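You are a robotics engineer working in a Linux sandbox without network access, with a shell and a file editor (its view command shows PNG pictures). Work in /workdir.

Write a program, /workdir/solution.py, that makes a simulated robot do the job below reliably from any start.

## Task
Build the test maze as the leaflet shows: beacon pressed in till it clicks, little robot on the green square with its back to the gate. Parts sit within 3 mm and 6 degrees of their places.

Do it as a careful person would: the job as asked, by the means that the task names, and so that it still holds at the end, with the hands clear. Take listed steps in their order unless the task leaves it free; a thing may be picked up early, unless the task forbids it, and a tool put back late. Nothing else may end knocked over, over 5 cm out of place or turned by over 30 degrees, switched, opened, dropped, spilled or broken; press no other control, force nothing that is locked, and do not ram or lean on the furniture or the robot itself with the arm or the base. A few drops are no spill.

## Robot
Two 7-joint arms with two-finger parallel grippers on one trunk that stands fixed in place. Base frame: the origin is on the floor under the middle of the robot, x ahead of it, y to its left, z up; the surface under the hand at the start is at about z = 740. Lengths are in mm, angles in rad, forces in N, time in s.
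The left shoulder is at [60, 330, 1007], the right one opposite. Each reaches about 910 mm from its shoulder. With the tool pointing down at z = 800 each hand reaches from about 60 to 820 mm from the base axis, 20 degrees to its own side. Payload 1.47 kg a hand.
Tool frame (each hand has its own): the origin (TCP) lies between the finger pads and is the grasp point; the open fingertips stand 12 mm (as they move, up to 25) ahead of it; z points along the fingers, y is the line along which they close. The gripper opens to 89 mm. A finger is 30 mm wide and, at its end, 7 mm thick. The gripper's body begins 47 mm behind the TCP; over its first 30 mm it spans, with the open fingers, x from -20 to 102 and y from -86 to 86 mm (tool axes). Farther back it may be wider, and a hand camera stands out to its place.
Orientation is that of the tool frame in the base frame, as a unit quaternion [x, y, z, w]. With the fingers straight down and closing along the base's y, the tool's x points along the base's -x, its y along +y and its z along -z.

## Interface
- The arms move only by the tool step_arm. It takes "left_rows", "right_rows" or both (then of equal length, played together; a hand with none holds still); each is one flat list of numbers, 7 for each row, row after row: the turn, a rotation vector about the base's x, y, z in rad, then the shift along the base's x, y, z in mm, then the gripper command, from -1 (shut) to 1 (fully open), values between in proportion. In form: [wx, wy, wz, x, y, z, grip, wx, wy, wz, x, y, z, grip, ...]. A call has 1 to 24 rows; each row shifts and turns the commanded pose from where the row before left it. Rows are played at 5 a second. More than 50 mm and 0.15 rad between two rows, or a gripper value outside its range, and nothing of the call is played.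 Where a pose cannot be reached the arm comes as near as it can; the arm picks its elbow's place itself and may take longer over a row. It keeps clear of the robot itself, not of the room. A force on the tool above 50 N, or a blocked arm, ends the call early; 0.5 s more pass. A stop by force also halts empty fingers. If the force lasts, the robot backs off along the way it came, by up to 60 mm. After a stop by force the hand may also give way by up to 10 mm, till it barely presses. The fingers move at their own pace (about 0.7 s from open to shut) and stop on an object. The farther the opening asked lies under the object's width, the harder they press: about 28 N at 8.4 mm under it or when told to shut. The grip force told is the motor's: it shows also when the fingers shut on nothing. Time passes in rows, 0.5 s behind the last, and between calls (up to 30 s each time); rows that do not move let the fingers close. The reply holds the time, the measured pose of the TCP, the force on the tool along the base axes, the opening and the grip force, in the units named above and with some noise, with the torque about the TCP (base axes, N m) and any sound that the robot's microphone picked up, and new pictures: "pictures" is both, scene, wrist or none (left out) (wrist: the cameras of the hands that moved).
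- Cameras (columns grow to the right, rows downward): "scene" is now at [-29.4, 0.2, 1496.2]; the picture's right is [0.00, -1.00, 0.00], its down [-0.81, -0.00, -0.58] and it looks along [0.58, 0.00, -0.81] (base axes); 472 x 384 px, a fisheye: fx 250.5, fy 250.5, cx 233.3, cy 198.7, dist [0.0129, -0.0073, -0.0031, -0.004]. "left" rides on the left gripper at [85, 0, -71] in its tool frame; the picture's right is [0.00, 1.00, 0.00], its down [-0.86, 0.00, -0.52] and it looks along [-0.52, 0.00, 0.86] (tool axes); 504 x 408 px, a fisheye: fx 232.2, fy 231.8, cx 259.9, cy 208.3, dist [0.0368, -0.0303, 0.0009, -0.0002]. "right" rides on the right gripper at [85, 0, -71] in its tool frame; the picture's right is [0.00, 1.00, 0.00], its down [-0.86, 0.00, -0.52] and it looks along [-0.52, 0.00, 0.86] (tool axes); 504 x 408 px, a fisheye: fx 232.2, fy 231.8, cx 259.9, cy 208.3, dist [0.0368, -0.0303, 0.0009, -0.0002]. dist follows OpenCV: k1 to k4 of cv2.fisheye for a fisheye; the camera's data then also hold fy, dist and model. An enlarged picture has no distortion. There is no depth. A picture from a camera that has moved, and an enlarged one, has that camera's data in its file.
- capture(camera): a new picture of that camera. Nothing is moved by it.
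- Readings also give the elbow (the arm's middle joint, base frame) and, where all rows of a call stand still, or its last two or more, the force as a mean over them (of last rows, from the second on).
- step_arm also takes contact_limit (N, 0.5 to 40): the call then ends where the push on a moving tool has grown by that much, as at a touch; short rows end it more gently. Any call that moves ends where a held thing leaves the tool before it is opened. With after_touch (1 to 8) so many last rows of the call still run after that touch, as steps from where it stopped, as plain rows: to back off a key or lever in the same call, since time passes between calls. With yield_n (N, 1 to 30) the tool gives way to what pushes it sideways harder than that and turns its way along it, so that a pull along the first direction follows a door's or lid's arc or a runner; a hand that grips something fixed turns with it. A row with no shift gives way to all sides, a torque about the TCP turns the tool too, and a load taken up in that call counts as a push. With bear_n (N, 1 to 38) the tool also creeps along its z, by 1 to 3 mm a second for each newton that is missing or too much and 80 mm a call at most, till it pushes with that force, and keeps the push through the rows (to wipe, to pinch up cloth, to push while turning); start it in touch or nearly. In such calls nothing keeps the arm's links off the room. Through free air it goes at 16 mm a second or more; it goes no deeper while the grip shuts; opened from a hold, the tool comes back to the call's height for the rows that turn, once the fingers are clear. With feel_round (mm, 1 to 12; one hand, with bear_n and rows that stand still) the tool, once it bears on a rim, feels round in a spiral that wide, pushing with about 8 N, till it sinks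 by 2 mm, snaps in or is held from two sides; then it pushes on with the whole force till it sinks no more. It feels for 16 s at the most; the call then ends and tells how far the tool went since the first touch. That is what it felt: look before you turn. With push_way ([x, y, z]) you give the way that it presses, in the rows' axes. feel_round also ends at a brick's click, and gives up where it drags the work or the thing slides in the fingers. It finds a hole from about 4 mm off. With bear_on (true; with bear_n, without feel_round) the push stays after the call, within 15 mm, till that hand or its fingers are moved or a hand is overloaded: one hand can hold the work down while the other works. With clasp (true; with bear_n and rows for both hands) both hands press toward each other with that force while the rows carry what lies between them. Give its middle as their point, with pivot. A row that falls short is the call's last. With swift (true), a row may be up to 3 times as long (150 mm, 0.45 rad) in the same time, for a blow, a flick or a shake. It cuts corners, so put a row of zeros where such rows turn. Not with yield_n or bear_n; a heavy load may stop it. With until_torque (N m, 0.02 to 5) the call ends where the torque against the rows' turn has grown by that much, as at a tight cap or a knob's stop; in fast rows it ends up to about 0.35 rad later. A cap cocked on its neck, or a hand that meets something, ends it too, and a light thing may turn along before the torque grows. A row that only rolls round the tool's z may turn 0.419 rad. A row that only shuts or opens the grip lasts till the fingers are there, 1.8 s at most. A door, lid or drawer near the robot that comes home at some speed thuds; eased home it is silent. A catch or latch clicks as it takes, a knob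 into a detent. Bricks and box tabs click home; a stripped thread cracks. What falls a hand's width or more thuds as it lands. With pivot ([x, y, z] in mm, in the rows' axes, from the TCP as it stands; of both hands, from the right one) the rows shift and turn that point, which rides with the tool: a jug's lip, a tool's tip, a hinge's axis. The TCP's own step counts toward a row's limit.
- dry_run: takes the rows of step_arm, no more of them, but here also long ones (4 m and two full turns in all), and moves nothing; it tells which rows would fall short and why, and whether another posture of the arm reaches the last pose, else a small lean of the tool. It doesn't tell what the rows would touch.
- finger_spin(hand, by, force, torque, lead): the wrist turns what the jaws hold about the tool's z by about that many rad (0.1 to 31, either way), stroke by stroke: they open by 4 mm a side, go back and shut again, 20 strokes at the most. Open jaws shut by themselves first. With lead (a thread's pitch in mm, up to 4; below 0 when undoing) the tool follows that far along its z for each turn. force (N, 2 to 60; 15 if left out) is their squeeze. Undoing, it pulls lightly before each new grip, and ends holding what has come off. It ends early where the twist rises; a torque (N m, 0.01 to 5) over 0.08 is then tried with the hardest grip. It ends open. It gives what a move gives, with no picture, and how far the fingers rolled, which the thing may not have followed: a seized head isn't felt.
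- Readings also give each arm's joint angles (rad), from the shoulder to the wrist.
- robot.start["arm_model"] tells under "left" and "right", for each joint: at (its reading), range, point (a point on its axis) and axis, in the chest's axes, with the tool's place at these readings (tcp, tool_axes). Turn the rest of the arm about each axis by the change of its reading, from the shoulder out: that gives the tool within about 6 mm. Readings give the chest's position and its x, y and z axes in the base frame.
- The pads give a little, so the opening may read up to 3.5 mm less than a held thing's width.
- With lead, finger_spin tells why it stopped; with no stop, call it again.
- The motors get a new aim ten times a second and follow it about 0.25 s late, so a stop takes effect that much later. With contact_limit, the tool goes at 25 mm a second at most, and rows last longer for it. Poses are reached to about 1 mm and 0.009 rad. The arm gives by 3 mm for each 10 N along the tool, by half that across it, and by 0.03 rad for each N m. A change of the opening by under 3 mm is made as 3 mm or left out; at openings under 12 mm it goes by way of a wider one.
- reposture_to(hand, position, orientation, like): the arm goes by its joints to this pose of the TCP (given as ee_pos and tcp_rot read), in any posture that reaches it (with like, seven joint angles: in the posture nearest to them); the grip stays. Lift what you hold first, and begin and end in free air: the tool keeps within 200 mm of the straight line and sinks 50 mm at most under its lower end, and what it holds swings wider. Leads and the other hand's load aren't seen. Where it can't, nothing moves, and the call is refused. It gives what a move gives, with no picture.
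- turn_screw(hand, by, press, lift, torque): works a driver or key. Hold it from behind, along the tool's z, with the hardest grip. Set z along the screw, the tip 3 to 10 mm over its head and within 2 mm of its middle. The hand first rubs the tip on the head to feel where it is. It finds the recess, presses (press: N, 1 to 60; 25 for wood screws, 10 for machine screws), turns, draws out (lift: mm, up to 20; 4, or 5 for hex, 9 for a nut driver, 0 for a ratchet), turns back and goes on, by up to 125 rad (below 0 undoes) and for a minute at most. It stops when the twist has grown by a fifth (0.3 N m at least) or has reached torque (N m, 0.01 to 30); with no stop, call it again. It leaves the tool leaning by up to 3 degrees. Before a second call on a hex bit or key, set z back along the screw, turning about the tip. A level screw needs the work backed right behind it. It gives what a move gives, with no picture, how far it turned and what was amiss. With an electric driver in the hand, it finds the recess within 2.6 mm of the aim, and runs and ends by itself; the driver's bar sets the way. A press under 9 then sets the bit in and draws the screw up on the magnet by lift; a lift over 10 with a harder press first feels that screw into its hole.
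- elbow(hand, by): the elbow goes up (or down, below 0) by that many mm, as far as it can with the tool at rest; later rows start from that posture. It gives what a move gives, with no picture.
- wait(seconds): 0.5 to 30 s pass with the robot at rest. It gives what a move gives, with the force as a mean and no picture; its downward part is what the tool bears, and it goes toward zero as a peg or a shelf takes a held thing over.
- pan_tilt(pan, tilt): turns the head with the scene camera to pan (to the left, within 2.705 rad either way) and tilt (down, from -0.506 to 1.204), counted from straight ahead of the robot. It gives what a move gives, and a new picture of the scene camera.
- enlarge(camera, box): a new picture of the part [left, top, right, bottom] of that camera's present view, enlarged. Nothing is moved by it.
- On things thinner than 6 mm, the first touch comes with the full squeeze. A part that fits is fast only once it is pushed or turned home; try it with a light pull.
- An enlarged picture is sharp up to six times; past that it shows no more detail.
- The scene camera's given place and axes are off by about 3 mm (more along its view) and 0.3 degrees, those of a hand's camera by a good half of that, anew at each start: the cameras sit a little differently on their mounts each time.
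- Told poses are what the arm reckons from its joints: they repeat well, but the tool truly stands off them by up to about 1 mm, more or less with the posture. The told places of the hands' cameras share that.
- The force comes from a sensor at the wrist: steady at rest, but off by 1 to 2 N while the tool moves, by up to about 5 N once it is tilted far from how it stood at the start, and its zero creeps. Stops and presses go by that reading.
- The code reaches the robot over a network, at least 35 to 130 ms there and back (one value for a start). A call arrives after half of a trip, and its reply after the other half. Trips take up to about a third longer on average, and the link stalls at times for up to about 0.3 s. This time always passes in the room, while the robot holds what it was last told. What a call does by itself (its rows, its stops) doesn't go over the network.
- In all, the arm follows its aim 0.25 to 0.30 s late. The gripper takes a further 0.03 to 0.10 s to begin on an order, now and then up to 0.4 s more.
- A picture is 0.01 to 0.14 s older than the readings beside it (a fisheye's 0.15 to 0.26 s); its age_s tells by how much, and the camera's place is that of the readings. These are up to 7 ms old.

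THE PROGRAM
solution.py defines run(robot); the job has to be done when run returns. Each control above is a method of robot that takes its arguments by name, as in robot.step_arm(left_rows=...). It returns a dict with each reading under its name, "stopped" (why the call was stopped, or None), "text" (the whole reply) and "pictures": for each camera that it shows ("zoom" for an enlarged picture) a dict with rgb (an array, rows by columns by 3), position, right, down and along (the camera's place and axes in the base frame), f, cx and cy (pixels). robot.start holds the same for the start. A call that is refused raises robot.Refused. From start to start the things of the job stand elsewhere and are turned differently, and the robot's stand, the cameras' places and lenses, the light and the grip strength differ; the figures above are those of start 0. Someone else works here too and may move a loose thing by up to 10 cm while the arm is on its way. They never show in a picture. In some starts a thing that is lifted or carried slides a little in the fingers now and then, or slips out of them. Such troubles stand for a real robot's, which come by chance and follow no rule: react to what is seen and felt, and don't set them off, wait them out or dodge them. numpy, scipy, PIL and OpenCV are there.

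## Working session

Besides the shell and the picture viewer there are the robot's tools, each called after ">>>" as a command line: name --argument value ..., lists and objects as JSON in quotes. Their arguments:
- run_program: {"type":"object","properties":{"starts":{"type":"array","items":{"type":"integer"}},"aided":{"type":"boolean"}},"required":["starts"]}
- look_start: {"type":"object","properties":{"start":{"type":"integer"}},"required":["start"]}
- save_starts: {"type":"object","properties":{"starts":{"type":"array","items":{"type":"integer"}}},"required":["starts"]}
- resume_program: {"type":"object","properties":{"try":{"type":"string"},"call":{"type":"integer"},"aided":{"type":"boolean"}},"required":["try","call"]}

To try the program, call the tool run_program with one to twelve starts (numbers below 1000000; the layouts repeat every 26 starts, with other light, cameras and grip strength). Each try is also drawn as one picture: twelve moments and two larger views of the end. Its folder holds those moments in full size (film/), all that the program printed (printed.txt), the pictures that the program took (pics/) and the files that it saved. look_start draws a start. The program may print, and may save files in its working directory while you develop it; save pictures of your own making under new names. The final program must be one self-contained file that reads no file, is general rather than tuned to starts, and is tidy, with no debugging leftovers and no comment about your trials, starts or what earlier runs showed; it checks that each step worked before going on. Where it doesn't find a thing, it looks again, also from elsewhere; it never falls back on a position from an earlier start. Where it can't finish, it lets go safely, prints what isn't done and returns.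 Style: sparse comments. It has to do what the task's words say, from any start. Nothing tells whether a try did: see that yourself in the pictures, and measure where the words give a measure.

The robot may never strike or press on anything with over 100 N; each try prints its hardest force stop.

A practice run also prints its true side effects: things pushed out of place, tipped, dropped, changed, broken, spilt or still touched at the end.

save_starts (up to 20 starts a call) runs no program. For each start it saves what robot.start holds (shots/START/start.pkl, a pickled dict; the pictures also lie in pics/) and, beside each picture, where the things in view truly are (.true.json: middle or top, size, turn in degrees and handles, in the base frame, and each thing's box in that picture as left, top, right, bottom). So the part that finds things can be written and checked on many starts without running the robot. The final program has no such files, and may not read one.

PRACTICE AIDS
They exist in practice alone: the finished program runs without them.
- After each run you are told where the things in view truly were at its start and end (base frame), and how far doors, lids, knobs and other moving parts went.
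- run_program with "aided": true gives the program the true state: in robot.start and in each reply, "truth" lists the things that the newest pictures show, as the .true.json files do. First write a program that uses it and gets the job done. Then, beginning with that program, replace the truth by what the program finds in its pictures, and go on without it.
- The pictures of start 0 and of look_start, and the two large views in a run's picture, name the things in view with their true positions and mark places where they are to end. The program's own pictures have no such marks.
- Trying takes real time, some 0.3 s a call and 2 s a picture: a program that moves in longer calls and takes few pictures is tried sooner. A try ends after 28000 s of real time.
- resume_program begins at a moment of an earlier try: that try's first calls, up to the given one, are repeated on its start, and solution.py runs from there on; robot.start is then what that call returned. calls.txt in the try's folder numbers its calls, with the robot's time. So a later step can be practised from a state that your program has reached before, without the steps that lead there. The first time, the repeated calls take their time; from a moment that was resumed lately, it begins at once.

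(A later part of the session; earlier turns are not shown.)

>>> run_program --starts '[42,43,44,46,47,48,49,50,51,69]' --aided false

```text
start 42: the program ran to its end; ended at 814 s after 504 calls; force stops 0; side effects: none; picture: runs/055_start42/film.png
truly, at the start (base frame, mm): maze post middle [698.0, 465.0, 763.0], turned 67.0 degrees; maze post middle [755.0, 284.0, 763.0], turned 55.0 degrees; maze post middle [802.0, 354.0, 763.0], turned 101.0 degrees; maze post middle [461.0, 353.0, 763.0], turned -66.0 degrees; maze post middle [374.0, 142.0, 763.0], turned 147.0 degrees; maze post middle [760.0, 204.0, 763.0], turned -19.0 degrees; maze wall middle [533.0, -391.0, 762.0], turned -129.0 degrees; maze wall middle [394.0, -376.0, 758.0], turned -167.0 degrees; maze wall middle [868.0, -275.0, 758.0], turned 177.0 degrees; maze wall middle [667.0, -224.0, 758.0], turned 59.0 degrees; maze wall middle [392.0, -219.0, 758.0], turned -12.0 degrees; maze wall middle [549.0, -256.0, 763.0], turned -53.0 degrees; green gate middle [398.0, 36.0, 758.0], turned 22.0 degrees; little robot middle [633.0, 507.0, 766.0], turned 170.0 degrees; beacon middle [591.0, 420.0, 752.0], turned -68.0 degrees; post holder middle [600.0, 300.0, 748.0], turned -90.0 degrees
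truly, at the end (base frame, mm): maze post middle [574.0, 84.0, 768.0], turned 90.0 degrees; maze post middle [658.0, 0.0, 768.0], turned 90.0 degrees; maze post middle [574.0, 0.0, 768.0], turned 0.0 degrees; maze post middle [658.0, 84.0, 768.0], turned 180.0 degrees; maze post middle [658.0, -84.0, 768.0], turned 0.0 degrees; maze post middle [574.0, -84.0, 768.0], turned 180.0 degrees; maze wall middle [616.0, 0.0, 773.0], turned 180.0 degrees; maze wall middle [658.0, -126.0, 773.0], turned -90.0 degrees; maze wall middle [574.0, -42.0, 773.0], turned -90.0 degrees; maze wall middle [658.0, 42.0, 773.0], turned 90.0 degrees; maze wall middle [533.0, 84.0, 773.0], turned 0.0 degrees; maze wall middle [659.0, 126.0, 773.0], turned -90.0 degrees; green gate middle [490.0, 126.0, 773.0], turned 90.0 degrees; little robot middle [533.0, 127.0, 781.0], turned -90.0 degrees; beacon middle [700.0, 126.0, 781.0], turned -179.0 degrees
real 802 cpu 92 calls 505 clock 814

start 43: the program ran to its end; ended at 943 s after 590 calls; force stops 0; side effects: none; picture: runs/055_start43/film.png
truly, at the start (base frame, mm): maze post middle [764.0, 343.0, 763.0], turned 109.0 degrees; maze post middle [431.0, 137.0, 763.0], turned 169.0 degrees; maze post middle [669.0, 387.0, 763.0], turned 9.0 degrees; maze post middle [859.0, 248.0, 763.0], turned 12.0 degrees; maze post middle [411.0, 232.0, 763.0], turned 92.0 degrees; maze post middle [336.0, 381.0, 763.0], turned 155.0 degrees; maze wall middle [440.0, -112.0, 758.0], turned 127.0 degrees; maze wall middle [337.0, -222.0, 758.0], turned -89.0 degrees; maze wall middle [412.0, -337.0, 758.0], turned -137.0 degrees; maze wall middle [824.0, -288.0, 758.0], turned -111.0 degrees; maze wall middle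 [694.0, -396.0, 758.0], turned 142.0 degrees; maze wall middle [516.0, -221.0, 758.0], turned 40.0 degrees; green gate middle [627.0, -223.0, 764.0], turned -90.0 degrees; little robot middle [579.0, 416.0, 766.0], turned -45.0 degrees; beacon middle [514.0, 223.0, 752.0], turned -145.0 degrees; wall holder middle [615.0, -300.0, 747.0], turned -90.0 degrees
truly, at the end (base frame, mm): maze post middle [574.0, 0.0, 768.0], turned 90.0 degrees; maze post middle [658.0, -84.0, 768.0], turned 90.0 degrees; maze post middle [574.0, 84.0, 768.0], turned 0.0 degrees; maze post middle [658.0, 0.0, 768.0], turned 90.0 degrees; maze post middle [574.0, -84.0, 768.0], turned 0.0 degrees; maze post middle [658.0, 84.0, 768.0], turned -90.0 degrees; maze wall middle [659.0, 126.0, 773.0], turned 90.0 degrees; maze wall middle [659.0, 42.0, 773.0], turned -90.0 degrees; maze wall middle [575.0, -42.0, 773.0], turned -90.0 degrees; maze wall middle [616.0, 0.0, 773.0], turned 179.0 degrees; maze wall middle [658.0, -126.0, 773.0], turned -90.0 degrees; maze wall middle [533.0, 84.0, 773.0], turned 0.0 degrees; green gate middle [490.0, 126.0, 773.0], turned -90.0 degrees; little robot middle [533.0, 126.0, 781.0], turned -90.0 degrees; beacon middle [700.0, 126.0, 781.0], turned -155.0 degrees
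The post slipped out.
real 894 cpu 105 calls 591 clock 943

start 44: the program ran to its end; ended at 840 s after 510 calls; force stops 0; side effects: none; picture: runs/055_start44/film.png
truly, at the start (base frame, mm): maze post middle [575.0, 534.0, 763.0], turned 132.0 degrees; maze post middle [734.0, 357.0, 763.0], turned 169.0 degrees; maze post middle [704.0, 514.0, 763.0], turned 52.0 degrees; maze post middle [384.0, 311.0, 763.0], turned 79.0 degrees; maze post middle [791.0, 294.0, 763.0], turned 177.0 degrees; maze post middle [755.0, 427.0, 763.0], turned 152.0 degrees; maze wall middle [455.0, -218.0, 763.0], turned -154.0 degrees; maze wall middle [570.0, -356.0, 758.0], turned -168.0 degrees; maze wall middle [353.0, 25.0, 758.0], turned -78.0 degrees; maze wall middle [419.0, -301.0, 758.0], turned 85.0 degrees; maze wall middle [650.0, -209.0, 766.0], turned 170.0 degrees; maze wall middle [780.0, -175.0, 758.0], turned 94.0 degrees; green gate middle [580.0, -168.0, 758.0], turned -174.0 degrees; little robot middle [566.0, 478.0, 766.0], turned -92.0 degrees; beacon middle [352.0, 116.0, 752.0], turned -123.0 degrees; wall holder middle [615.0, -250.0, 747.0], turned -90.0 degrees
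truly, at the end (base frame, mm): maze post middle [574.0, 134.0, 768.0], turned 90.0 degrees; maze post middle [658.0, 50.0, 768.0], turned 180.0 degrees; maze post middle [658.0, 134.0, 768.0], turned 0.0 degrees; maze post middle [574.0, -34.0, 768.0], turned 180.0 degrees; maze post middle [658.0, -34.0, 768.0], turned -180.0 degrees; maze post middle [574.0, 50.0, 768.0], turned 180.0 degrees; maze wall middle [533.0, 134.0, 773.0], turned 180.0 degrees; maze wall middle [658.0, -76.0, 773.0], turned -90.0 degrees; maze wall middle [659.0, 176.0, 773.0], turned -90.0 degrees; maze wall middle [575.0, 7.0, 773.0], turned 90.0 degrees; maze wall middle [659.0, 92.0, 773.0], turned -90.0 degrees; maze wall middle [617.0, 50.0, 773.0], turned 0.0 degrees; green gate middle [490.0, 176.0, 773.0], turned -90.0 degrees; little robot middle [533.0, 176.0, 781.0], turned -90.0 degrees; beacon middle [700.0, 176.0, 781.0], turned -122.0 degrees
real 804 cpu 88 calls 511 clock 840

start 46: the program ran to its end; ended at 903 s after 546 calls; force stops 0; side effects: none; picture: runs/055_start46/film.png
truly, at the start (base frame, mm): maze post middle [418.0, 224.0, 763.0], turned 151.0 degrees; maze post middle [341.0, 34.0, 763.0], turned 99.0 degrees; maze post middle [575.0, 448.0, 763.0], turned 71.0 degrees; maze post middle [753.0, 217.0, 763.0], turned 58.0 degrees; maze post middle [416.0, 316.0, 763.0], turned 133.0 degrees; maze post middle [610.0, 224.0, 763.0], turned 23.0 degrees; maze wall middle [389.0, -142.0, 758.0], turned 64.0 degrees; maze wall middle [650.0, -416.0, 758.0], turned 31.0 degrees; maze wall middle [383.0, -42.0, 758.0], turned 143.0 degrees; maze wall middle [384.0, -245.0, 758.0], turned -102.0 degrees; maze wall middle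 [427.0, -336.0, 758.0], turned -104.0 degrees; maze wall middle [858.0, -327.0, 758.0], turned -60.0 degrees; green gate middle [890.0, -232.0, 758.0], turned -153.0 degrees; little robot middle [500.0, 464.0, 766.0], turned -110.0 degrees; beacon middle [767.0, 373.0, 752.0], turned 1.0 degrees; post holder middle [600.0, 300.0, 748.0], turned -90.0 degrees
truly, at the end (base frame, mm): maze post middle [658.0, 0.0, 768.0], turned 90.0 degrees; maze post middle [658.0, -84.0, 768.0], turned -90.0 degrees; maze post middle [574.0, 84.0, 768.0], turned 90.0 degrees; maze post middle [574.0, -84.0, 768.0], turned 0.0 degrees; maze post middle [658.0, 84.0, 768.0], turned 90.0 degrees; maze post middle [574.0, 0.0, 768.0], turned 90.0 degrees; maze wall middle [533.0, 84.0, 773.0], turned 180.0 degrees; maze wall middle [658.0, -126.0, 773.0], turned 90.0 degrees; maze wall middle [659.0, 126.0, 773.0], turned -90.0 degrees; maze wall middle [659.0, 42.0, 773.0], turned -90.0 degrees; maze wall middle [575.0, -41.0, 773.0], turned 90.0 degrees; maze wall middle [617.0, 1.0, 773.0], turned -180.0 degrees; green gate middle [489.0, 126.0, 773.0], turned -90.0 degrees; little robot middle [534.0, 126.0, 781.0], turned -90.0 degrees; beacon middle [700.0, 126.0, 781.0], turned 153.0 degrees
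real 864 cpu 84 calls 547 clock 903

start 47: the program ran to its end; ended at 804 s after 499 calls; force stops 0; side effects: none; picture: runs/055_start47/film.png
truly, at the start (base frame, mm): maze post middle [515.0, 308.0, 763.0], turned 161.0 degrees; maze post middle [825.0, 229.0, 763.0], turned -140.0 degrees; maze post middle [700.0, 351.0, 763.0], turned 37.0 degrees; maze post middle [596.0, 359.0, 763.0], turned -170.0 degrees; maze post middle [740.0, 146.0, 763.0], turned 17.0 degrees; maze post middle [736.0, 194.0, 763.0], turned -98.0 degrees; maze wall middle [315.0, -321.0, 758.0], turned 3.0 degrees; maze wall middle [794.0, -397.0, 758.0], turned 95.0 degrees; maze wall middle [460.0, -352.0, 758.0], turned 67.0 degrees; maze wall middle [855.0, -370.0, 758.0], turned -175.0 degrees; maze wall middle [454.0, -509.0, 758.0], turned -96.0 degrees; maze wall middle [633.0, -463.0, 763.0], turned 133.0 degrees; green gate middle [348.0, -239.0, 758.0], turned 76.0 degrees; little robot middle [496.0, 390.0, 766.0], turned 30.0 degrees; beacon middle [422.0, 301.0, 752.0], turned 57.0 degrees; wall holder middle [615.0, -400.0, 747.0], turned -90.0 degrees
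truly, at the end (base frame, mm): maze post middle [574.0, -100.0, 768.0], turned -180.0 degrees; maze post middle [658.0, -100.0, 768.0], turned -90.0 degrees; maze post middle [658.0, -16.0, 768.0], turned 0.0 degrees; maze post middle [574.0, -16.0, 768.0], turned -180.0 degrees; maze post middle [658.0, -184.0, 768.0], turned 90.0 degrees; maze post middle [574.0, -184.0, 768.0], turned 179.0 degrees; maze wall middle [658.0, 26.0, 773.0], turned -90.0 degrees; maze wall middle [617.0, -100.0, 773.0], turned 0.0 degrees; maze wall middle [533.0, -15.0, 773.0], turned 0.0 degrees; maze wall middle [658.0, -58.0, 773.0], turned -90.0 degrees; maze wall middle [659.0, -225.0, 773.0], turned 90.0 degrees; maze wall middle [574.0, -142.0, 773.0], turned -89.0 degrees; green gate middle [489.0, 26.0, 773.0], turned 90.0 degrees; little robot middle [533.0, 25.0, 781.0], turned -90.0 degrees; beacon middle [700.0, 26.0, 781.0], turned -179.0 degrees
real 804 cpu 91 calls 500 clock 804

start 48: the program ran to its end; ended at 873 s after 543 calls; force stops 0; side effects: none; picture: runs/055_start48/film.png
truly, at the start (base frame, mm): maze post middle [828.0, 340.0, 763.0], turned -2.0 degrees; maze post middle [375.0, 101.0, 763.0], turned -174.0 degrees; maze post middle [578.0, 273.0, 763.0], turned 90.0 degrees; maze post middle [337.0, 426.0, 763.0], turned -60.0 degrees; maze post middle [516.0, 483.0, 763.0], turned -34.0 degrees; maze post middle [659.0, 443.0, 763.0], turned 175.0 degrees; maze wall middle [781.0, -349.0, 758.0], turned -113.0 degrees; maze wall middle [525.0, -315.0, 763.0], turned 144.0 degrees; maze wall middle [404.0, 24.0, 758.0], turned -109.0 degrees; maze wall middle [832.0, -235.0, 758.0], turned -68.0 degrees;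 maze wall middle [602.0, -395.0, 758.0], turned -43.0 degrees; maze wall middle [619.0, -186.0, 763.0], turned -140.0 degrees; green gate middle [345.0, -105.0, 758.0], turned 119.0 degrees; little robot middle [406.0, 334.0, 766.0], turned 43.0 degrees; beacon middle [388.0, 196.0, 752.0], turned -112.0 degrees; wall holder middle [615.0, -250.0, 747.0], turned -90.0 degrees
truly, at the end (base frame, mm): maze post middle [658.0, 50.0, 768.0], turned 0.0 degrees; maze post middle [658.0, -34.0, 768.0], turned 0.0 degrees; maze post middle [574.0, -34.0, 768.0], turned 180.0 degrees; maze post middle [574.0, 50.0, 768.0], turned -180.0 degrees; maze post middle [574.0, 134.0, 768.0], turned -90.0 degrees; maze post middle [658.0, 134.0, 768.0], turned -179.0 degrees; maze wall middle [574.0, 8.0, 773.0], turned -90.0 degrees; maze wall middle [659.0, 92.0, 773.0], turned -90.0 degrees; maze wall middle [658.0, 176.0, 773.0], turned -90.0 degrees; maze wall middle [617.0, 51.0, 773.0], turned 180.0 degrees; maze wall middle [658.0, -76.0, 773.0], turned 90.0 degrees; maze wall middle [532.0, 134.0, 773.0], turned 180.0 degrees; green gate middle [490.0, 176.0, 773.0], turned -90.0 degrees; little robot middle [533.0, 176.0, 781.0], turned -90.0 degrees; beacon middle [700.0, 176.0, 781.0], turned 179.0 degrees
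real 828 cpu 93 calls 544 clock 872

start 49: the program ran to its end; ended at 1021 s after 592 calls; force stops 0; side effects: none; picture: runs/055_start49/film.png
truly, at the start (base frame, mm): maze post middle [556.0, 338.0, 763.0], turned -123.0 degrees; maze post middle [615.0, 482.0, 763.0], turned -111.0 degrees; maze post middle [483.0, 186.0, 763.0], turned 2.0 degrees; maze post middle [484.0, 241.0, 763.0], turned -26.0 degrees; maze post middle [842.0, 358.0, 763.0], turned 71.0 degrees; maze post middle [847.0, 320.0, 763.0], turned 157.0 degrees; maze wall middle [463.0, -250.0, 758.0], turned -18.0 degrees; maze wall middle [535.0, -58.0, 758.0], turned -163.0 degrees; maze wall middle [882.0, -130.0, 758.0], turned 80.0 degrees; maze wall middle [736.0, -122.0, 758.0], turned 174.0 degrees; maze wall middle [491.0, 32.0, 758.0], turned -44.0 degrees; maze wall middle [732.0, -324.0, 758.0], turned -66.0 degrees; green gate middle [659.0, -123.0, 745.0], turned -23.0 degrees; little robot middle [494.0, 114.0, 766.0], turned 72.0 degrees; beacon middle [447.0, 336.0, 752.0], turned -69.0 degrees; wall holder middle [715.0, -200.0, 747.0], turned -90.0 degrees
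truly, at the end (base frame, mm): maze post middle [674.0, 100.0, 768.0], turned 180.0 degrees; maze post middle [674.0, 184.0, 768.0], turned -90.0 degrees; maze post middle [758.0, 16.0, 768.0], turned 90.0 degrees; maze post middle [674.0, 16.0, 768.0], turned -90.0 degrees; maze post middle [758.0, 184.0, 768.0], turned 90.0 degrees; maze post middle [758.0, 100.0, 768.0], turned -180.0 degrees; maze wall middle [759.0, -26.0, 773.0], turned -90.0 degrees; maze wall middle [759.0, 141.0, 773.0], turned -90.0 degrees; maze wall middle [758.0, 226.0, 773.0], turned 90.0 degrees; maze wall middle [633.0, 184.0, 773.0], turned 0.0 degrees; maze wall middle [675.0, 58.0, 773.0], turned 90.0 degrees; green gate middle [590.0, 226.0, 773.0], turned 90.0 degrees; little robot middle [634.0, 227.0, 781.0], turned -90.0 degrees; beacon middle [800.0, 226.0, 781.0], turned -150.0 degrees
real 1007 cpu 140 calls 593 clock 1021

start 50: the program ran to its end; ended at 1006 s after 632 calls; force stops 0; side effects: none; picture: runs/055_start50/film.png
truly, at the start (base frame, mm): maze post middle [443.0, -109.0, 763.0], turned 148.0 degrees; maze post middle [751.0, 281.0, 763.0], turned 79.0 degrees; maze post middle [435.0, 105.0, 763.0], turned 70.0 degrees; maze post middle [473.0, 338.0, 763.0], turned 118.0 degrees; maze post middle [526.0, 105.0, 763.0], turned 144.0 degrees; maze post middle [672.0, 340.0, 763.0], turned 161.0 degrees; maze wall middle [323.0, -281.0, 758.0], turned 173.0 degrees; maze wall middle [594.0, -322.0, 758.0], turned -170.0 degrees; maze wall middle [867.0, -344.0, 758.0], turned -175.0 degrees; maze wall middle [429.0, -332.0, 758.0], turned -60.0 degrees; maze wall middle [628.0, -553.0, 758.0], turned 6.0 degrees;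 maze wall middle [828.0, -432.0, 758.0], turned -8.0 degrees; green gate middle [677.0, -340.0, 764.0], turned 98.0 degrees; little robot middle [572.0, 344.0, 766.0], turned 161.0 degrees; beacon middle [802.0, 207.0, 752.0], turned -93.0 degrees; post holder middle [600.0, 200.0, 748.0], turned -90.0 degrees
truly, at the end (base frame, mm): maze post middle [658.0, -184.0, 768.0], turned -90.0 degrees; maze post middle [574.0, -100.0, 768.0], turned 0.0 degrees; maze post middle [574.0, -184.0, 768.0], turned 0.0 degrees; maze post middle [658.0, -16.0, 768.0], turned -90.0 degrees; maze post middle [658.0, -100.0, 768.0], turned 90.0 degrees; maze post middle [574.0, -16.0, 768.0], turned -180.0 degrees; maze wall middle [658.0, 26.0, 773.0], turned -90.0 degrees; maze wall middle [533.0, -16.0, 773.0], turned -180.0 degrees; maze wall middle [575.0, -141.0, 773.0], turned -90.0 degrees; maze wall middle [659.0, -57.0, 773.0], turned 90.0 degrees; maze wall middle [616.0, -99.0, 773.0], turned 0.0 degrees; maze wall middle [658.0, -225.0, 773.0], turned 90.0 degrees; green gate middle [489.0, 26.0, 773.0], turned 90.0 degrees; little robot middle [533.0, 25.0, 781.0], turned -90.0 degrees; beacon middle [700.0, 26.0, 781.0], turned 156.0 degrees
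Something is in the way of the beacon.
The wall does not go in.
real 949 cpu 105 calls 633 clock 1006

start 51: the program ran to its end; ended at 1167 s after 712 calls; force stops 0; side effects: none; picture: runs/055_start51/film.png
truly, at the start (base frame, mm): maze post middle [419.0, 144.0, 763.0], turned 157.0 degrees; maze post middle [427.0, 253.0, 763.0], turned 153.0 degrees; maze post middle [406.0, 181.0, 763.0], turned -116.0 degrees; maze post middle [522.0, 426.0, 763.0], turned -17.0 degrees; maze post middle [637.0, 445.0, 763.0], turned 31.0 degrees; maze post middle [333.0, 356.0, 763.0], turned 105.0 degrees; maze wall middle [442.0, 49.0, 758.0], turned -131.0 degrees; maze wall middle [336.0, -142.0, 758.0], turned -131.0 degrees; maze wall middle [869.0, -335.0, 758.0], turned -43.0 degrees; maze wall middle [839.0, -219.0, 758.0], turned -2.0 degrees; maze wall middle [761.0, -353.0, 758.0], turned 167.0 degrees; maze wall middle [787.0, -101.0, 758.0], turned -90.0 degrees; green gate middle [281.0, -112.0, 758.0], turned 92.0 degrees; little robot middle [837.0, 350.0, 766.0], turned 22.0 degrees; beacon middle [649.0, 283.0, 752.0], turned -173.0 degrees; wall holder middle [615.0, -250.0, 747.0], turned -90.0 degrees
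truly, at the end (base frame, mm): maze post middle [658.0, -34.0, 768.0], turned -1.0 degrees; maze post middle [658.0, 50.0, 768.0], turned -90.0 degrees; maze post middle [574.0, -34.0, 768.0], turned 90.0 degrees; maze post middle [658.0, 134.0, 768.0], turned -90.0 degrees; maze post middle [574.0, 134.0, 768.0], turned 0.0 degrees; maze post middle [574.0, 50.0, 768.0], turned 0.0 degrees; maze wall middle [532.0, 134.0, 773.0], turned 0.0 degrees; maze wall middle [658.0, 92.0, 773.0], turned -89.0 degrees; maze wall middle [657.0, -76.0, 773.0], turned 90.0 degrees; maze wall middle [658.0, 176.0, 773.0], turned 90.0 degrees; maze wall middle [574.0, 8.0, 773.0], turned -90.0 degrees; maze wall middle [617.0, 51.0, 773.0], turned 0.0 degrees; green gate middle [490.0, 176.0, 773.0], turned -90.0 degrees; little robot middle [533.0, 175.0, 781.0], turned -90.0 degrees; beacon middle [700.0, 176.0, 781.0], turned 155.0 degrees
Something is in the way of the wall.
Something is in the way of the wall.
The wall slipped out.
The robot slipped out.
The arm refuses the way.
The arm refuses the way.
real 1067 cpu 150 calls 713 clock 1167

start 69: the program ran to its end; ended at 809 s after 508 calls; force stops 0; side effects: none; picture: runs/055_start69/film.png
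truly, at the start (base frame, mm): maze post middle [764.0, 343.0, 763.0], turned 109.0 degrees; maze post middle [431.0, 137.0, 763.0], turned 169.0 degrees; maze post middle [669.0, 387.0, 763.0], turned 9.0 degrees; maze post middle [859.0, 248.0, 763.0], turned 12.0 degrees; maze post middle [411.0, 232.0, 763.0], turned 92.0 degrees; maze post middle [336.0, 381.0, 763.0], turned 155.0 degrees; maze wall middle [440.0, -112.0, 758.0], turned 127.0 degrees; maze wall middle [337.0, -222.0, 758.0], turned -89.0 degrees; maze wall middle [412.0, -337.0, 758.0], turned -137.0 degrees; maze wall middle [824.0, -288.0, 758.0], turned -111.0 degrees; maze wall middle [694.0, -396.0, 758.0], turned 142.0 degrees; maze wall middle [516.0, -221.0, 758.0], turned 40.0 degrees; green gate middle [627.0, -223.0, 764.0], turned -90.0 degrees; little robot middle [579.0, 416.0, 766.0], turned -45.0 degrees; beacon middle [514.0, 223.0, 752.0], turned -145.0 degrees; post holder middle [600.0, 300.0, 748.0], turned -90.0 degrees
truly, at the end (base frame, mm): maze post middle [574.0, 0.0, 768.0], turned 1.0 degrees; maze post middle [658.0, -84.0, 768.0], turned 90.0 degrees; maze post middle [574.0, 84.0, 768.0], turned 0.0 degrees; maze post middle [658.0, 0.0, 768.0], turned -90.0 degrees; maze post middle [574.0, -84.0, 768.0], turned -1.0 degrees; maze post middle [658.0, 84.0, 768.0], turned -90.0 degrees; maze wall middle [658.0, 126.0, 773.0], turned 90.0 degrees; maze wall middle [659.0, 42.0, 773.0], turned -90.0 degrees; maze wall middle [575.0, -42.0, 773.0], turned -90.0 degrees; maze wall middle [617.0, 0.0, 773.0], turned -180.0 degrees; maze wall middle [659.0, -126.0, 773.0], turned -90.0 degrees; maze wall middle [533.0, 84.0, 773.0], turned 0.0 degrees; green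 gate middle [490.0, 126.0, 773.0], turned -90.0 degrees; little robot middle [534.0, 125.0, 781.0], turned -90.0 degrees; beacon middle [700.0, 126.0, 781.0], turned -154.0 degrees
real 786 cpu 82 calls 509 clock 809
```

```bash
cd /workdir; ps aux | grep -E "mc.py|python" | head; echo; wc -l dev/mc0.txt; grep -n "TROUBLE" dev/mc0.txt | head -40; tail -5 dev/mc0.txt
```

```text
agent    14174  0.0  0.0   4324  2696 ?        S    13:32   0:00 grep -E mc.py|python

67 dev/mc0.txt
4:3 12   moves 17 55 s ["  TROUBLE no way was found to bring a wall [('wall at [882, -152, 758]', 0)] t 14.6"]
8:7 23   moves 17 31 s ["  TROUBLE no way was found to bring a wall [('wall at [888, -3, 757]', 0)] t 3.3"]
10:9 6   moves 16 17 s ["  TROUBLE no way was found to bring a post [('post at [904, 369, 763]', 0)] t 2.7"]
22:21 4   moves 16 26 s ["  TROUBLE no way was found to bring a wall [('wall at [901, -295, 758]', 0)] t 3.5"]
31:30 1   moves 15 13 s ["  TROUBLE no way was found to bring a beacon [('beacon at [873, 285, 752]', 90)] t 1.5"]
62 7   moves 16 12 s []
63 7   moves 15 10 s []
64 8   moves 15 9 s []
65 2   moves 16 19 s []
66 23   moves 17 15 s []
```

```bash
cd /workdir; cat dev/mc.py; wc -l src/*.py; cat dev/final.py; cat dev/brief.sh
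```

```text
"""Planner on shuffled layouts."""
exec(open("/workdir/dev/plan2.py").read().rsplit("if __name__",1)[0])
import io,contextlib
def shuffled(seed):
    rng=np.random.default_rng(seed); s=int(rng.choice(list(range(13))+[17,19,23])); sc=load(s)
    old=sc.parts; sc.parts=[]; bx,by,_=sc.board.pose[:3,3]
    for kind,n in PARTS.items():
        for i in range(n):
            side=-1 if kind in('wall','gate') else 1
            while True:
                r,a=330*np.sqrt(rng.random()),rng.uniform(0,2*np.pi)
                p=np.array([bx-10+r*np.cos(a),by+side*300+r*np.sin(a),750])
                rest=LYING[kind][0] if kind=='beacon' or (kind in('gate',) and rng.random()<0.15) else np.eye(4)
                pose=frame(p)@turn(Z,rng.uniform(0,360))@rest@frame(-SHAPES[kind].middle); pose=shifted(pose,(sc.table-lowest(kind,pose))*Z)
                if 280<p[0]<912 and abs(p[1])<560 and part_clearance(kind,pose[None],sc.things(),sweep=80*Z)[0]>4 and not sc.on_board(Thing(kind,pose)): break
            sc.parts.append(Thing(kind,pose))
    return s,sc
if __name__=='__main__':
  for seed in range(int(sys.argv[1]),int(sys.argv[2])):
    s,sc=shuffled(seed); b=io.StringIO(); t=time.time()
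    with contextlib.redirect_stdout(b): simulate(sc)
    L=b.getvalue().splitlines()
    print(seed,s,L[-1],'%.0f s'%(time.time()-t),[l for l in L if 'TROUBLE' in l],flush=True)
   117 src/10_geometry.py
   301 src/20_shapes.py
   375 src/30_vision.py
   146 src/40_arm.py
   407 src/45_scene.py
   174 src/50_rig.py
   345 src/60_plan.py
   700 src/70_job.py
  2565 total
"""Builds the tidy solution from src: drops the log and keep lines, and lints what is left."""
import ast,glob,re,sys,collections,builtins
parts=[open(f).read().strip('\n') for f in sorted(glob.glob('/workdir/src/*.py'))]
text='\n\n\n'.join(parts)+'\n'
text=''.join(l for l in text.splitlines(True) if not re.match(r'\s*(log|keep)\(',l))
tree=ast.parse(text)
assert 'log(' not in text.replace('np.log(','') and 'keep(' not in text
uses=collections.Counter(n.id for n in ast.walk(tree) if isinstance(n,ast.Name) and isinstance(n.ctx,ast.Load))
uses+=collections.Counter(n.attr for n in ast.walk(tree) if isinstance(n,ast.Attribute) and isinstance(n.ctx,ast.Load))
top=set()
for n in ast.walk(tree):
    if isinstance(n,(ast.FunctionDef,ast.ClassDef)) and not uses[n.name] and not n.name.startswith('__') and n.name!='run': print('unused def',n.name)
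    if isinstance(n,ast.Attribute) and isinstance(n.ctx,ast.Store) and not uses[n.attr]: print('unused attr',n.attr)
for n in tree.body:
    if isinstance(n,(ast.FunctionDef,ast.ClassDef)): top.add(n.name)
    if isinstance(n,ast.Assign):
        for t in ast.walk(n):
            if isinstance(t,ast.Name) and isinstance(t.ctx,ast.Store) and t in [x for g in n.targets for x in ast.walk(g)]:
                top.add(t.id)
                if not uses[t.id]: print('unused name',t.id)
for f in ast.walk(tree):
    if isinstance(f,ast.FunctionDef):
        stores={n.id for n in ast.walk(f) if isinstance(n,ast.Name) and isinstance(n.ctx,ast.Store)}|{a.arg for a in f.args.args}|{h.name for h in ast.walk(f) if isinstance(h,ast.ExceptHandler) and h.name}
        loads={n.id for n in ast.walk(f) if isinstance(n,ast.Name) and isinstance(n.ctx,ast.Load)}
        for s in stores-loads-{'_','self'}: print('unused local',f.name,s)
        for s in stores&(top|set(dir(builtins)))-{'_'}: print('shadows',f.name,s)
for i,l in enumerate(text.split('\n'),1):
    if len(l)>120: print('long',i,len(l),l.strip()[:70])
open(sys.argv[1] if len(sys.argv)>1 else '/workdir/dev/tidy.py','w').write(text)
print(len(text.split('\n')),'lines')
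#!/bin/sh
for d in "$@"; do echo == $d; grep -v '^   \[k\|  board\|  descend\|  load\|  seen\|  carried\| aim \|  grip\|  release\|  fits\| placed\| dip\| seat\|  bear\|^survey\|heard: snap\|held thing left' $d/debug.txt | cut -c1-150 | grep -v "^MOVE [a-z]* at \[[-0-9, ]*\] 0 \[('[a-z]*', [0-9]*, 0, [0-5]\.[0-9])\]"; done
```

```bash
cd /workdir; export OMP_NUM_THREADS=1; python3 dev/final.py /workdir/solution.py; cat src/60_plan.py
```

```text
2539 lines
# ---------------------------------------------------------------- choosing grasps and places

# Where the pads can take a part: a frame whose y is the closing line, the width, the half sizes, a cost,
# whether they meet it askew, and the angle by which it then swings round as the fingers shut.
Face = collections.namedtuple('Face', 'frame width halves cost askew swing', defaults=(0, False, 0))
WALL_FACES = [Face(frame((0, 0, 18)), 10, (33, 18)), Face(frame((0, 0, 18)) @ turn(X, 90), 36, (33, 5), 0.3),
              Face(frame((0, 0, 19)) @ turn(Z, 90), 74, (2, 16), 0.8)]
WALL_FACES += [Face(frame((0, 0, 18)), 10, (8, 18), abs(a) / 10, True, a) for a in (-50, -35, -20, 20, 35, 50)]
FACES = {
    'post': [Face(frame((0, 0, 18)) @ turn(Z, a), 16, (8, 18)) for a in (0, 90)]
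    + [Face(frame((0, 0, 13)) @ turn(X, 90), 46, (3.5, 3.5), 1.5)]
    + [Face(frame((0, 0, 17)) @ turn(Z, a), 22.6, (1, 17), 1, True) for a in (-45, 45)],
    'wall': WALL_FACES,
    'gate': WALL_FACES,
    'beacon': [Face(frame((0, 0, 23.5)) @ turn(Z, a), 24, (1, 23)) for a in range(0, 180, 30)]
    + [Face(frame((0, 0, 26.2)) @ turn(X, 90), 72, (2, 2), 3)],
    'robot': [Face(frame((-6.7, 0, 37)), 24, (14, 14)), Face(frame((-6.7, 0, 31)) @ turn(Z, 90), 30, (11, 20), 0.2)]
    + [Face(frame((-6.7, 0, 37)) @ turn(Z, a), 38.4, (1, 14), 1, True) for a in (-51.3, 51.3)],
}
# The grips by which a part may be fitted into its place.
FITTING_WIDTHS = (10, 16, 24, 30)
LYING = {'post': [turn(Y, 90)], 'wall': [turn(X, 90), turn(X, -90)], 'gate': [turn(X, 90), turn(X, -90)],
         'beacon': [turn(Y, 90)], 'robot': []}
STANDING = {kind: [np.eye(4)] * (kind != 'beacon') for kind in PARTS}
TRUNK = Thing('trunk', np.eye(4), plain_shape(((-200, 110), span(200), (0, 1560)), PLAIN, 500))
# The table stands in a corner: the room's walls, with a margin, from the board's middle.
CORNER = [(span(1500), (720, 1000), span(1500)), ((400, 700), span(1500), span(1500))]
GOOD_MOVE, EXTRA_MOVE, CLEAR_HEIGHT = 7.0, 3.0, 105.0
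# How far each finger may stand off a part, what that costs, and the least room that it must leave.
OPEN_GAPS = ((8, 0, 1), (5, 0.4, 1), (3, 1.5, 1))
WIDE_GAPS = ((36, 0, 1),)
RELEASE_GAPS = ((5, 0, 1), (3, 0.3, 1), (1.3, 0.8, 0))


class Batch:
    """Arrays of equal length that are filtered together."""

    def __init__(self, **arrays):
        self.__dict__.update(arrays)

    def __getitem__(self, index):
        return Batch(**{name: array[index] for name, array in vars(self).items()})

    def __len__(self):
        return len(self.cost)

    def feasible(self):
        return self[np.isfinite(self.cost)]

    def thinned(self, count):
        """A sample that favours the cheap ones."""
        return self[np.argsort(self.cost - 3 * np.log(RNG.random(len(self))) * RNG.random(len(self)))[:count]]

    def best_of(self, groups):
        order = np.argsort(self.cost)
        return self[order[np.sort(np.unique(groups[order], return_index=True)[1])]]

    @staticmethod
    def joined(batches):
        return Batch(**{name: np.concatenate([getattr(b, name) for b in batches]) for name in vars(batches[0])})


def unless(fine, cost):
    return np.where(fine, cost, np.inf)


def way_up(tools):
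    """The steepest direction in the plane of the pads."""
    return unit(Z - tools[..., 2:3, 1] * tools[..., :3, 1])


def face_grasps(kind, pose, index):
    """Tool poses that take a part by one pair of faces, with a cost for how weakly they hold it."""
    local, width, halves, penalty, *_ = FACES[kind][index]
    face = pose @ local
    grid = combinations(*(np.linspace(-h, h, max(2, round(h / 1.3) + 1)) for h in halves))
    heights = (2, 3.5, 5.5, 8, 11, 14, 18, 22, 26, 30, 35, 40, 46)
    batches = []
    for sign, tilt in itertools.product((1, -1), range(-50, 76, 5)):
        up = way_up(face)
        across = np.cross(up, sign * face[:3, 1])
        R = np.array([across, sign * face[:3, 1], -up]).T @ spin(1, np.radians(tilt))
        points = grid @ face[:3, [0, 2]].T
        low = ((apply(pose, SHAPES[kind].corners) - face[:3, 3]) @ up).min() + 15 * abs(R[:, 0] @ up)
        reach = np.ceil((abs(points @ across).max() + 8) / 4) * 4
        tips = combinations(np.arange(-reach, reach + 1, 4), heights) @ [across, up] + low * up
        x, z = ((points @ R[:, k]) - (tips @ R[:, k])[:, None] for k in (0, 2))
        depth = np.minimum(15 - abs(x), np.minimum(-z, 34 + z))
        keep = depth.max(1) > 3.5
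        tips, depth = tips[keep], depth[keep]
        shares = (depth > 0) / (depth > 0).sum(1, keepdims=True)
        middles = shares @ points
        spread = np.sqrt(np.maximum(shares @ (points ** 2).sum(1) - (middles ** 2).sum(1), 0))
        cost = (penalty + 1.5 * ramp(depth.max(1), 13, 3) ** 2 + 2 * ramp(spread, 9, 2) ** 2 + 0.04 * norm(middles)
                + 0.5 * (tilt / 60) ** 2 + 3 * face[2, 1] ** 2)
        tools, family = frame(face[:3, 3] + tips - fingertip(width) * R[:, 2], R), 1000 * index + 200 * sign + tilt
        batches.append(Batch(tool=tools, cost=cost, width=np.full(len(cost), width), family=np.full(len(cost), family)))
    return Batch.joined(batches)


class Trouble(Exception):
    """A step didn't work; the job goes on from what can be seen."""


class Move:
    """One hand takes a part with a grasp (the tool's pose in the part's frame) and sets it down at a target."""

    def __init__(self, kind, hand, pick, target, cost):
        self.kind, self.hand, self.target, self.cost, self.goal = kind, hand, target, cost, None
        self.grasp, self.width, self.swing = pick.grasp, pick.width, pick.swing

    def tool_at(self, pose):
        return pose @ turn(Z, self.swing) @ self.grasp


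class Planner:
    def __init__(self, arms, scene, parked):
        self.arms, self.scene = arms, scene
        self.bounds, self.taken = {}, []
        room = Thing('room', frame(scene.board.pose[:3, 3]), plain_shape(CORNER[0], PLAIN, 1000, CORNER))
        for hand, other in zip(HANDS, HANDS[::-1]):
            centres, radii = arms[other].spheres(parked[other])
            extents = [[span(0.8 * r, c) for c in centre] for centre, r in zip(centres, radii)]
            extents.append([span(h, c) for c, h in zip(arms[other].tool(parked[other])[:3, 3] + 70 * Z, (95, 105, 95))])
            self.bounds[hand] = [TRUNK, room, Thing('arm', np.eye(4), plain_shape(extents[0], PLAIN, 100, extents))]

    def arm_clearance(self, hand, joints, others):
        centres, radii = self.arms[hand].spheres(joints)
        gaps = np.minimum(distance(centres, others + self.bounds[hand]), centres[..., 2] - self.scene.table)
        return (gaps - radii).min(-1)

    def reach(self, hand, tools, others, lift=CLEAR_HEIGHT):
        """A posture for each tool pose from which the hand can rise, and its cost."""
        if not len(tools):
            return np.zeros((0, 7)), np.zeros(0)
        joints, cost = self.arms[hand].postures(tools)
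        gaps = self.arm_clearance(hand, joints, others)
        cost = unless(gaps > 5, 0.6 * cost + 2 * ramp(gaps, 35, 5) ** 2)
        fine = np.isfinite(cost)
        if lift and fine.any():
            lifted = shifted(tools[fine], lift * way_up(tools[fine]))
            raised, reached = self.arms[hand].follow(joints[fine], lifted, 3)
            cost[fine] += unless(reached & (self.arm_clearance(hand, raised, []) > 5), 0)
        return joints, cost

    def table_cost(self, tools, width):
        boxes, halves = hand_boxes(width)
        gaps = bottoms(tools[:, None] @ boxes, halves) - self.scene.table
        pads, body = gaps[:, :4].min(1), gaps[:, 4:].min(1)
        return unless((pads > 1) & (body > 3), 0.3 * ramp(pads, 5, 1) + 2 * ramp(body, 12, 3) ** 2)

    def room(self, tools, width, others, gaps):
        """For each tool pose the best gap to leave beside the part, and the cost of the room there and above."""
        best, cost, todo = np.zeros(len(tools)), np.full(len(tools), np.inf), np.arange(len(tools))
        for gap, penalty, least in gaps:
            todo = todo[cost[todo] > penalty]
            boxes, halves = hand_boxes(width, gap)
            free = clearance(tools[todo, None] @ boxes, halves, others, 8.0, 110 * way_up(tools[todo]))
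            trial = unless(free > least, penalty + 5 * ramp(free, 8, 0) ** 2)
            better = trial < cost[todo]
            best[todo[better]], cost[todo[better]] = gap, trial[better]
            todo = todo[free > gaps[-1][0] - gap - 1]
        return best, cost

    def picks(self, part, others, askew=False):
        """The grasps that can take a part where it is, with their costs; square ones as long as they serve."""
        kind, batches = part.kind, []
        askew_too = (askew or len(part.misses) > 2) and abs(part.pose[2, 2]) > 0.95
        usable = [(i, face) for i, face in enumerate(FACES[kind])
                  if abs((part.pose @ face.frame)[2, 1]) < 0.75 and (askew_too or not face.askew)]
        for index, face in usable:
            pose, width = part.pose @ turn(Z, face.swing), face.width
            batch = face_grasps(kind, pose, index)
            batch.cost += self.table_cost(batch.tool, width)
            batch = batch.feasible().thinned(8000 // len(usable))
            palm = boxes_of((span(16), span(width / 2), (-60, fingertip(width) - 42)))
            boxes, halves = map(np.concatenate, zip(hand_boxes(width + 3), palm))
            body = Thing(kind, nearest_twin(kind, pose, pose @ face.frame))
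            can_swing = not face.swing or part_clearance(kind, shifted(pose, 4 * Z)[None], others)[0] > 2
            batch = batch[(clearance(batch.tool[:, None] @ boxes, halves, [body], 2.0) > 1) & can_swing]
            batch.cost += self.room(batch.tool, width, others, WIDE_GAPS if face.swing else OPEN_GAPS)[1]
            batch.grasp, batch.swing = inverse(pose) @ batch.tool, np.full(len(batch), face.swing)
            batches.append(batch.feasible())
        picks = Batch.joined(batches)
        picks.cost += 2.5 * ramp(-picks.tool[:, 2, 0], 0.2, 0.75)
        for missed in part.misses:
            picks.cost += 3 * (norm(difference(picks.tool, missed)[1]) < 0.4) if len(picks) else 0
        picks.cost += 4 * (part_clearance(part.kind, shifted(part.pose, 6 * Z)[None], others, sweep=80 * Z) < -2.5)
        cells = np.c_[picks.family, np.round(picks.tool[:, :3, 3] / 25)]
        _, leaders, cell = np.unique(cells, axis=0, return_index=True, return_inverse=True)
        picks.ease = np.stack([self.reach(hand, picks.tool[leaders], others)[1][cell.ravel()] for hand in HANDS], 1)
        picks = picks[np.isfinite(picks.ease).any(1)]
        return picks if len(picks) or askew else self.picks(part, others, True)

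    def moves(self, kind, picks, targets, others, final=False, held=False):
        """The best move to each target that has one, cheapest first."""
        i, t = np.nonzero(targets[:, 2, :3] @ picks.grasp[:, :3, 2].T < -0.22)[::-1]
        pairs = Batch(pick=i, target=t, cost=picks.cost[i] + picks.ease[i].min(1)).thinned(60000)
        tools, widths = targets[pairs.target] @ picks.grasp[pairs.pick], picks.width[pairs.pick]
        pairs.cost += 0.5 * (np.arccos(-tools[:, 2, 2].clip(-1, 1)) / 1.05) ** 2 + 3 * tools[:, 2, 1] ** 2
        if final:
            pairs.cost += unless(np.isin(widths, FITTING_WIDTHS), 2 * ramp(tools[:, 2, 0], 0.3, 0.9))
        for width in np.unique(widths):
            pairs.cost[widths == width] += self.table_cost(tools[widths == width], width)
        pairs = pairs.feasible().thinned(5000)
        tools, widths = targets[pairs.target] @ picks.grasp[pairs.pick], picks.width[pairs.pick]
        for width in np.unique(widths):
            pairs.cost[widths == width] += self.room(tools[widths == width], width, others, RELEASE_GAPS)[1]
        pairs = pairs.feasible()
        pairs = pairs.best_of(picks.family[pairs.pick] * len(targets) + pairs.target)[:1200]
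        options = []
        for k in range(len(HANDS)):
            option = pairs[np.isfinite(picks.ease[pairs.pick, k])]
            if not held:
                option.cost += self.reach(HANDS[k], picks.tool[option.pick], others)[1] - picks.ease[option.pick].min(1)
            option.cost += self.reach(HANDS[k], targets[option.target] @ picks.grasp[option.pick], others)[1]
            option.hand = np.full(len(option), k)
            options.append(option.feasible())
        best = Batch.joined(options)
        best = best.best_of(best.target)
        return [Move(kind, HANDS[k], picks[i], targets[t], cost)
                for k, i, t, cost in zip(best.hand, best.pick, best.target, best.cost)]

    def spots(self, kind, rests, others):
        """Resting poses in open places on the table."""
        grid = combinations(np.arange(350, 720, 25), np.arange(-450, 451, 25), [self.scene.table + 8])
        free = distance(grid, others)
        cost = unless(free > 48, 3 * ramp(free, 120, 48) ** 2 + norm((grid[:, :2] - (420, 0)) * (1, 0.6)) / 200)
        for spot in self.taken:
            cost[norm(grid - spot) < 90] = np.inf
        chosen = []
        while np.isfinite(cost).any() and len(chosen) < 6:
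            chosen.append(grid[cost.argmin()])
            cost[norm(grid - chosen[-1]) < 130] = np.inf
        poses = [frame(spot) @ turn(Z, yaw) @ rest @ frame(-SHAPES[kind].middle)
                 for spot in chosen for rest in rests for yaw in np.arange(0, 360, 30) + RNG.uniform(0, 30)]
        poses = [shifted(pose, (self.scene.table - lowest(kind, pose)) * Z) for pose in poses]
        return np.array(poses).reshape(-1, 4, 4)

    def set_asides(self, kind, picks, others, rests):
        return self.moves(kind, picks, self.spots(kind, rests, others), others)

    def unloading(self, load, pose, others):
        """A move that sets a held part down in the open: at rest if it can, else as it hangs."""
        picks = Batch(grasp=load.grasp[None], width=np.array([load.width]), family=np.zeros(1, int), cost=np.zeros(1),
                      swing=np.zeros(1), ease=unless(np.array([HANDS]) == load.hand, 0))
        for rests in (STANDING[load.kind] + LYING[load.kind], [frame(R=pose[:3, :3])]):
            for move in self.moves(load.kind, picks, self.spots(load.kind, rests, others), others, held=True):
                return move
        raise Trouble(f'there is no place for the {load.kind}')

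    def route(self, part, place, others, stops=2, askew=False):
        """The cheapest series of moves found that brings a part to its place, and its cost."""
        kind, picks = part.kind, self.picks(part, others, askew)
        targets = twins(kind, place)[::15 if kind == 'beacon' else 1]
        best = self.moves(kind, picks, targets, others, final=True)[:1]
        cost = best[0].cost if best else np.inf
        for rests, further in ((STANDING, 0), (LYING, 0), (LYING, 1))[:3 if stops > 1 else stops]:
            if cost < GOOD_MOVE or (further and cost < 3 * GOOD_MOVE):
                break
            found = 0
            for move in self.set_asides(kind, picks, others, rests[kind])[:12]:
                if move.cost + EXTRA_MOVE + 1 > cost or found > 1:
                    break
                rest, rest_cost = self.route(Thing(kind, move.target), place, others, further)
                found += bool(rest)
                if move.cost + EXTRA_MOVE + rest_cost < cost:
                    best, cost = [move] + rest, move.cost + EXTRA_MOVE + rest_cost
        return (best, cost) if best or askew or stops < 2 else self.route(part, place, others, stops, True)

    def clear_level(self, loaded):
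        """The height to keep above: a load goes just over the tallest part, an empty hand where it sees well."""
        tops = [apply(thing.pose, thing.shape.corners)[:, 2].max() for thing in self.scene.parts + [self.scene.board]]
        return max(max(tops) + 20, self.scene.table + CLEAR_HEIGHT * (not loaded))

    def hover(self, hand, tool, width, load=None):
        """The posture above a tool pose, with the hand and its load clear of all that is low."""
        boxes, halves = hand_boxes(width)
        low = bottoms(tool @ boxes, halves).min()
        if load:
            low = min(low, lowest(load.kind, tool @ inverse(load.grasp)))
        up, arm = way_up(tool), self.arms[hand]
        above = shifted(tool, up * max(20, self.clear_level(load) - low) / up[2])
        joints, cost = arm.postures(np.array([tool, above]))
        followed, fine = arm.follow(joints[:1], above[None])
        if not np.isfinite(cost[0]) or not (fine[0] or np.isfinite(cost[1])):
            raise Trouble('a pose is out of reach')
        return followed[0] if fine[0] else joints[1]

    def tracks(self, hand, start, end, final, body, others):
        """Low, short series of tool poses from one posture toward another, from which `final` can be reached."""
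        arm, shares = self.arms[hand], np.linspace(0, 1, 24)[:, None]
        curved = arm.tool(start + shares * (end - start))
        shift, twist = difference(curved[-1], curved[0])
        line, turning = curved[0, :3, 3] + shares * shift, rotation(shares * twist) @ curved[0, :3, :3]
        obstacles = others + self.bounds[hand]
        for tools in (frame(line, turning), frame(line, curved[:, :3, :3]), curved):
            low = bottoms(tools[:, None] @ body[0], body[1]).min(1)
            tools[:, 2, 3] += np.linspace(low[0], low[-1], len(low)) - low
            joints, fine = [start], clearance(tools[:, None] @ body[0], body[1], obstacles).min() > 6
            for tool in [*tools[1:], final] if fine else []:
                (posture,), (reached,) = arm.follow(joints[-1][None], tool[None], 3)
                joints.append(posture)
                fine &= reached
            if fine and self.arm_clearance(hand, np.array(joints), others).min() > 3:
                yield tools

    def passable(self, hand, starts, ends, body, others):
        """The room round the arm and a body in the tool's frame along straight joint motions; the tool's track."""
        shares = np.linspace(0, 1, 25)[:, None]
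        joints = starts[:, None] * (1 - shares) + ends[:, None] * shares
        tools = self.arms[hand].tool(joints)
        boxes = tools.reshape(-1, 1, 4, 4) @ body[0]
        gaps = np.minimum(clearance(boxes, body[1], others + self.bounds[hand], 20.0),
                          bottoms(boxes, body[1]).min(1) - self.scene.table - 60).reshape(len(starts), -1)
        gaps = np.minimum(gaps, self.arm_clearance(hand, joints, others))
        return gaps, tools[..., :3, 3]

    def path(self, hand, start, end, body, others, direct=True):
        """Postures to pass through on the way from one to another."""
        arm = self.arms[hand]
        vias = (start + end) / 2 + RNG.standard_normal((400, 7)) * RNG.uniform(0.05, 0.7, (400, 1))
        vias = vias[np.argsort(norm(vias - start) + norm(vias - end))]
        vias = np.vstack([(start + end) / 2, vias[arm.margin(vias) > 0.2]])[0 if direct else 1:]
        for some in np.split(vias, [1, 20, 80, 200]):
            legs = [self.passable(hand, np.tile(q, (len(some), 1)), some, body, others) for q in (start, end)]
            fine = np.ones(len(some), bool)
            for gaps, points in legs:
                fine &= (gaps >= np.minimum(18, gaps[:, :1] - 1 + 0.1 * norm(points - points[:, :1]))).all(1)
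            if fine.any():
                via = some[fine.argmax()]
                stops = [start, end] if np.allclose(via, (start + end) / 2) else [start, via, end]
                return [q for a, b in zip(stops, stops[1:]) for q in self.pieces(arm, a, b)]
        raise Trouble('the arm has no free way')

    def pieces(self, arm, start, end):
        """A joint motion cut up so that the tool keeps near a straight line in each piece."""
        shares = np.linspace(0, 1, 13)[:, None]
        points = arm.tool(start + shares * (end - start))[:, :3, 3]
        off = points - (points[0] + shares * (points[-1] - points[0]))
        if norm(off).max() < 130 and points[:, 2].min() > points[[0, -1], 2].min() - 30:
            return [end]
        return self.pieces(arm, start, (start + end) / 2) + self.pieces(arm, (start + end) / 2, end)
```

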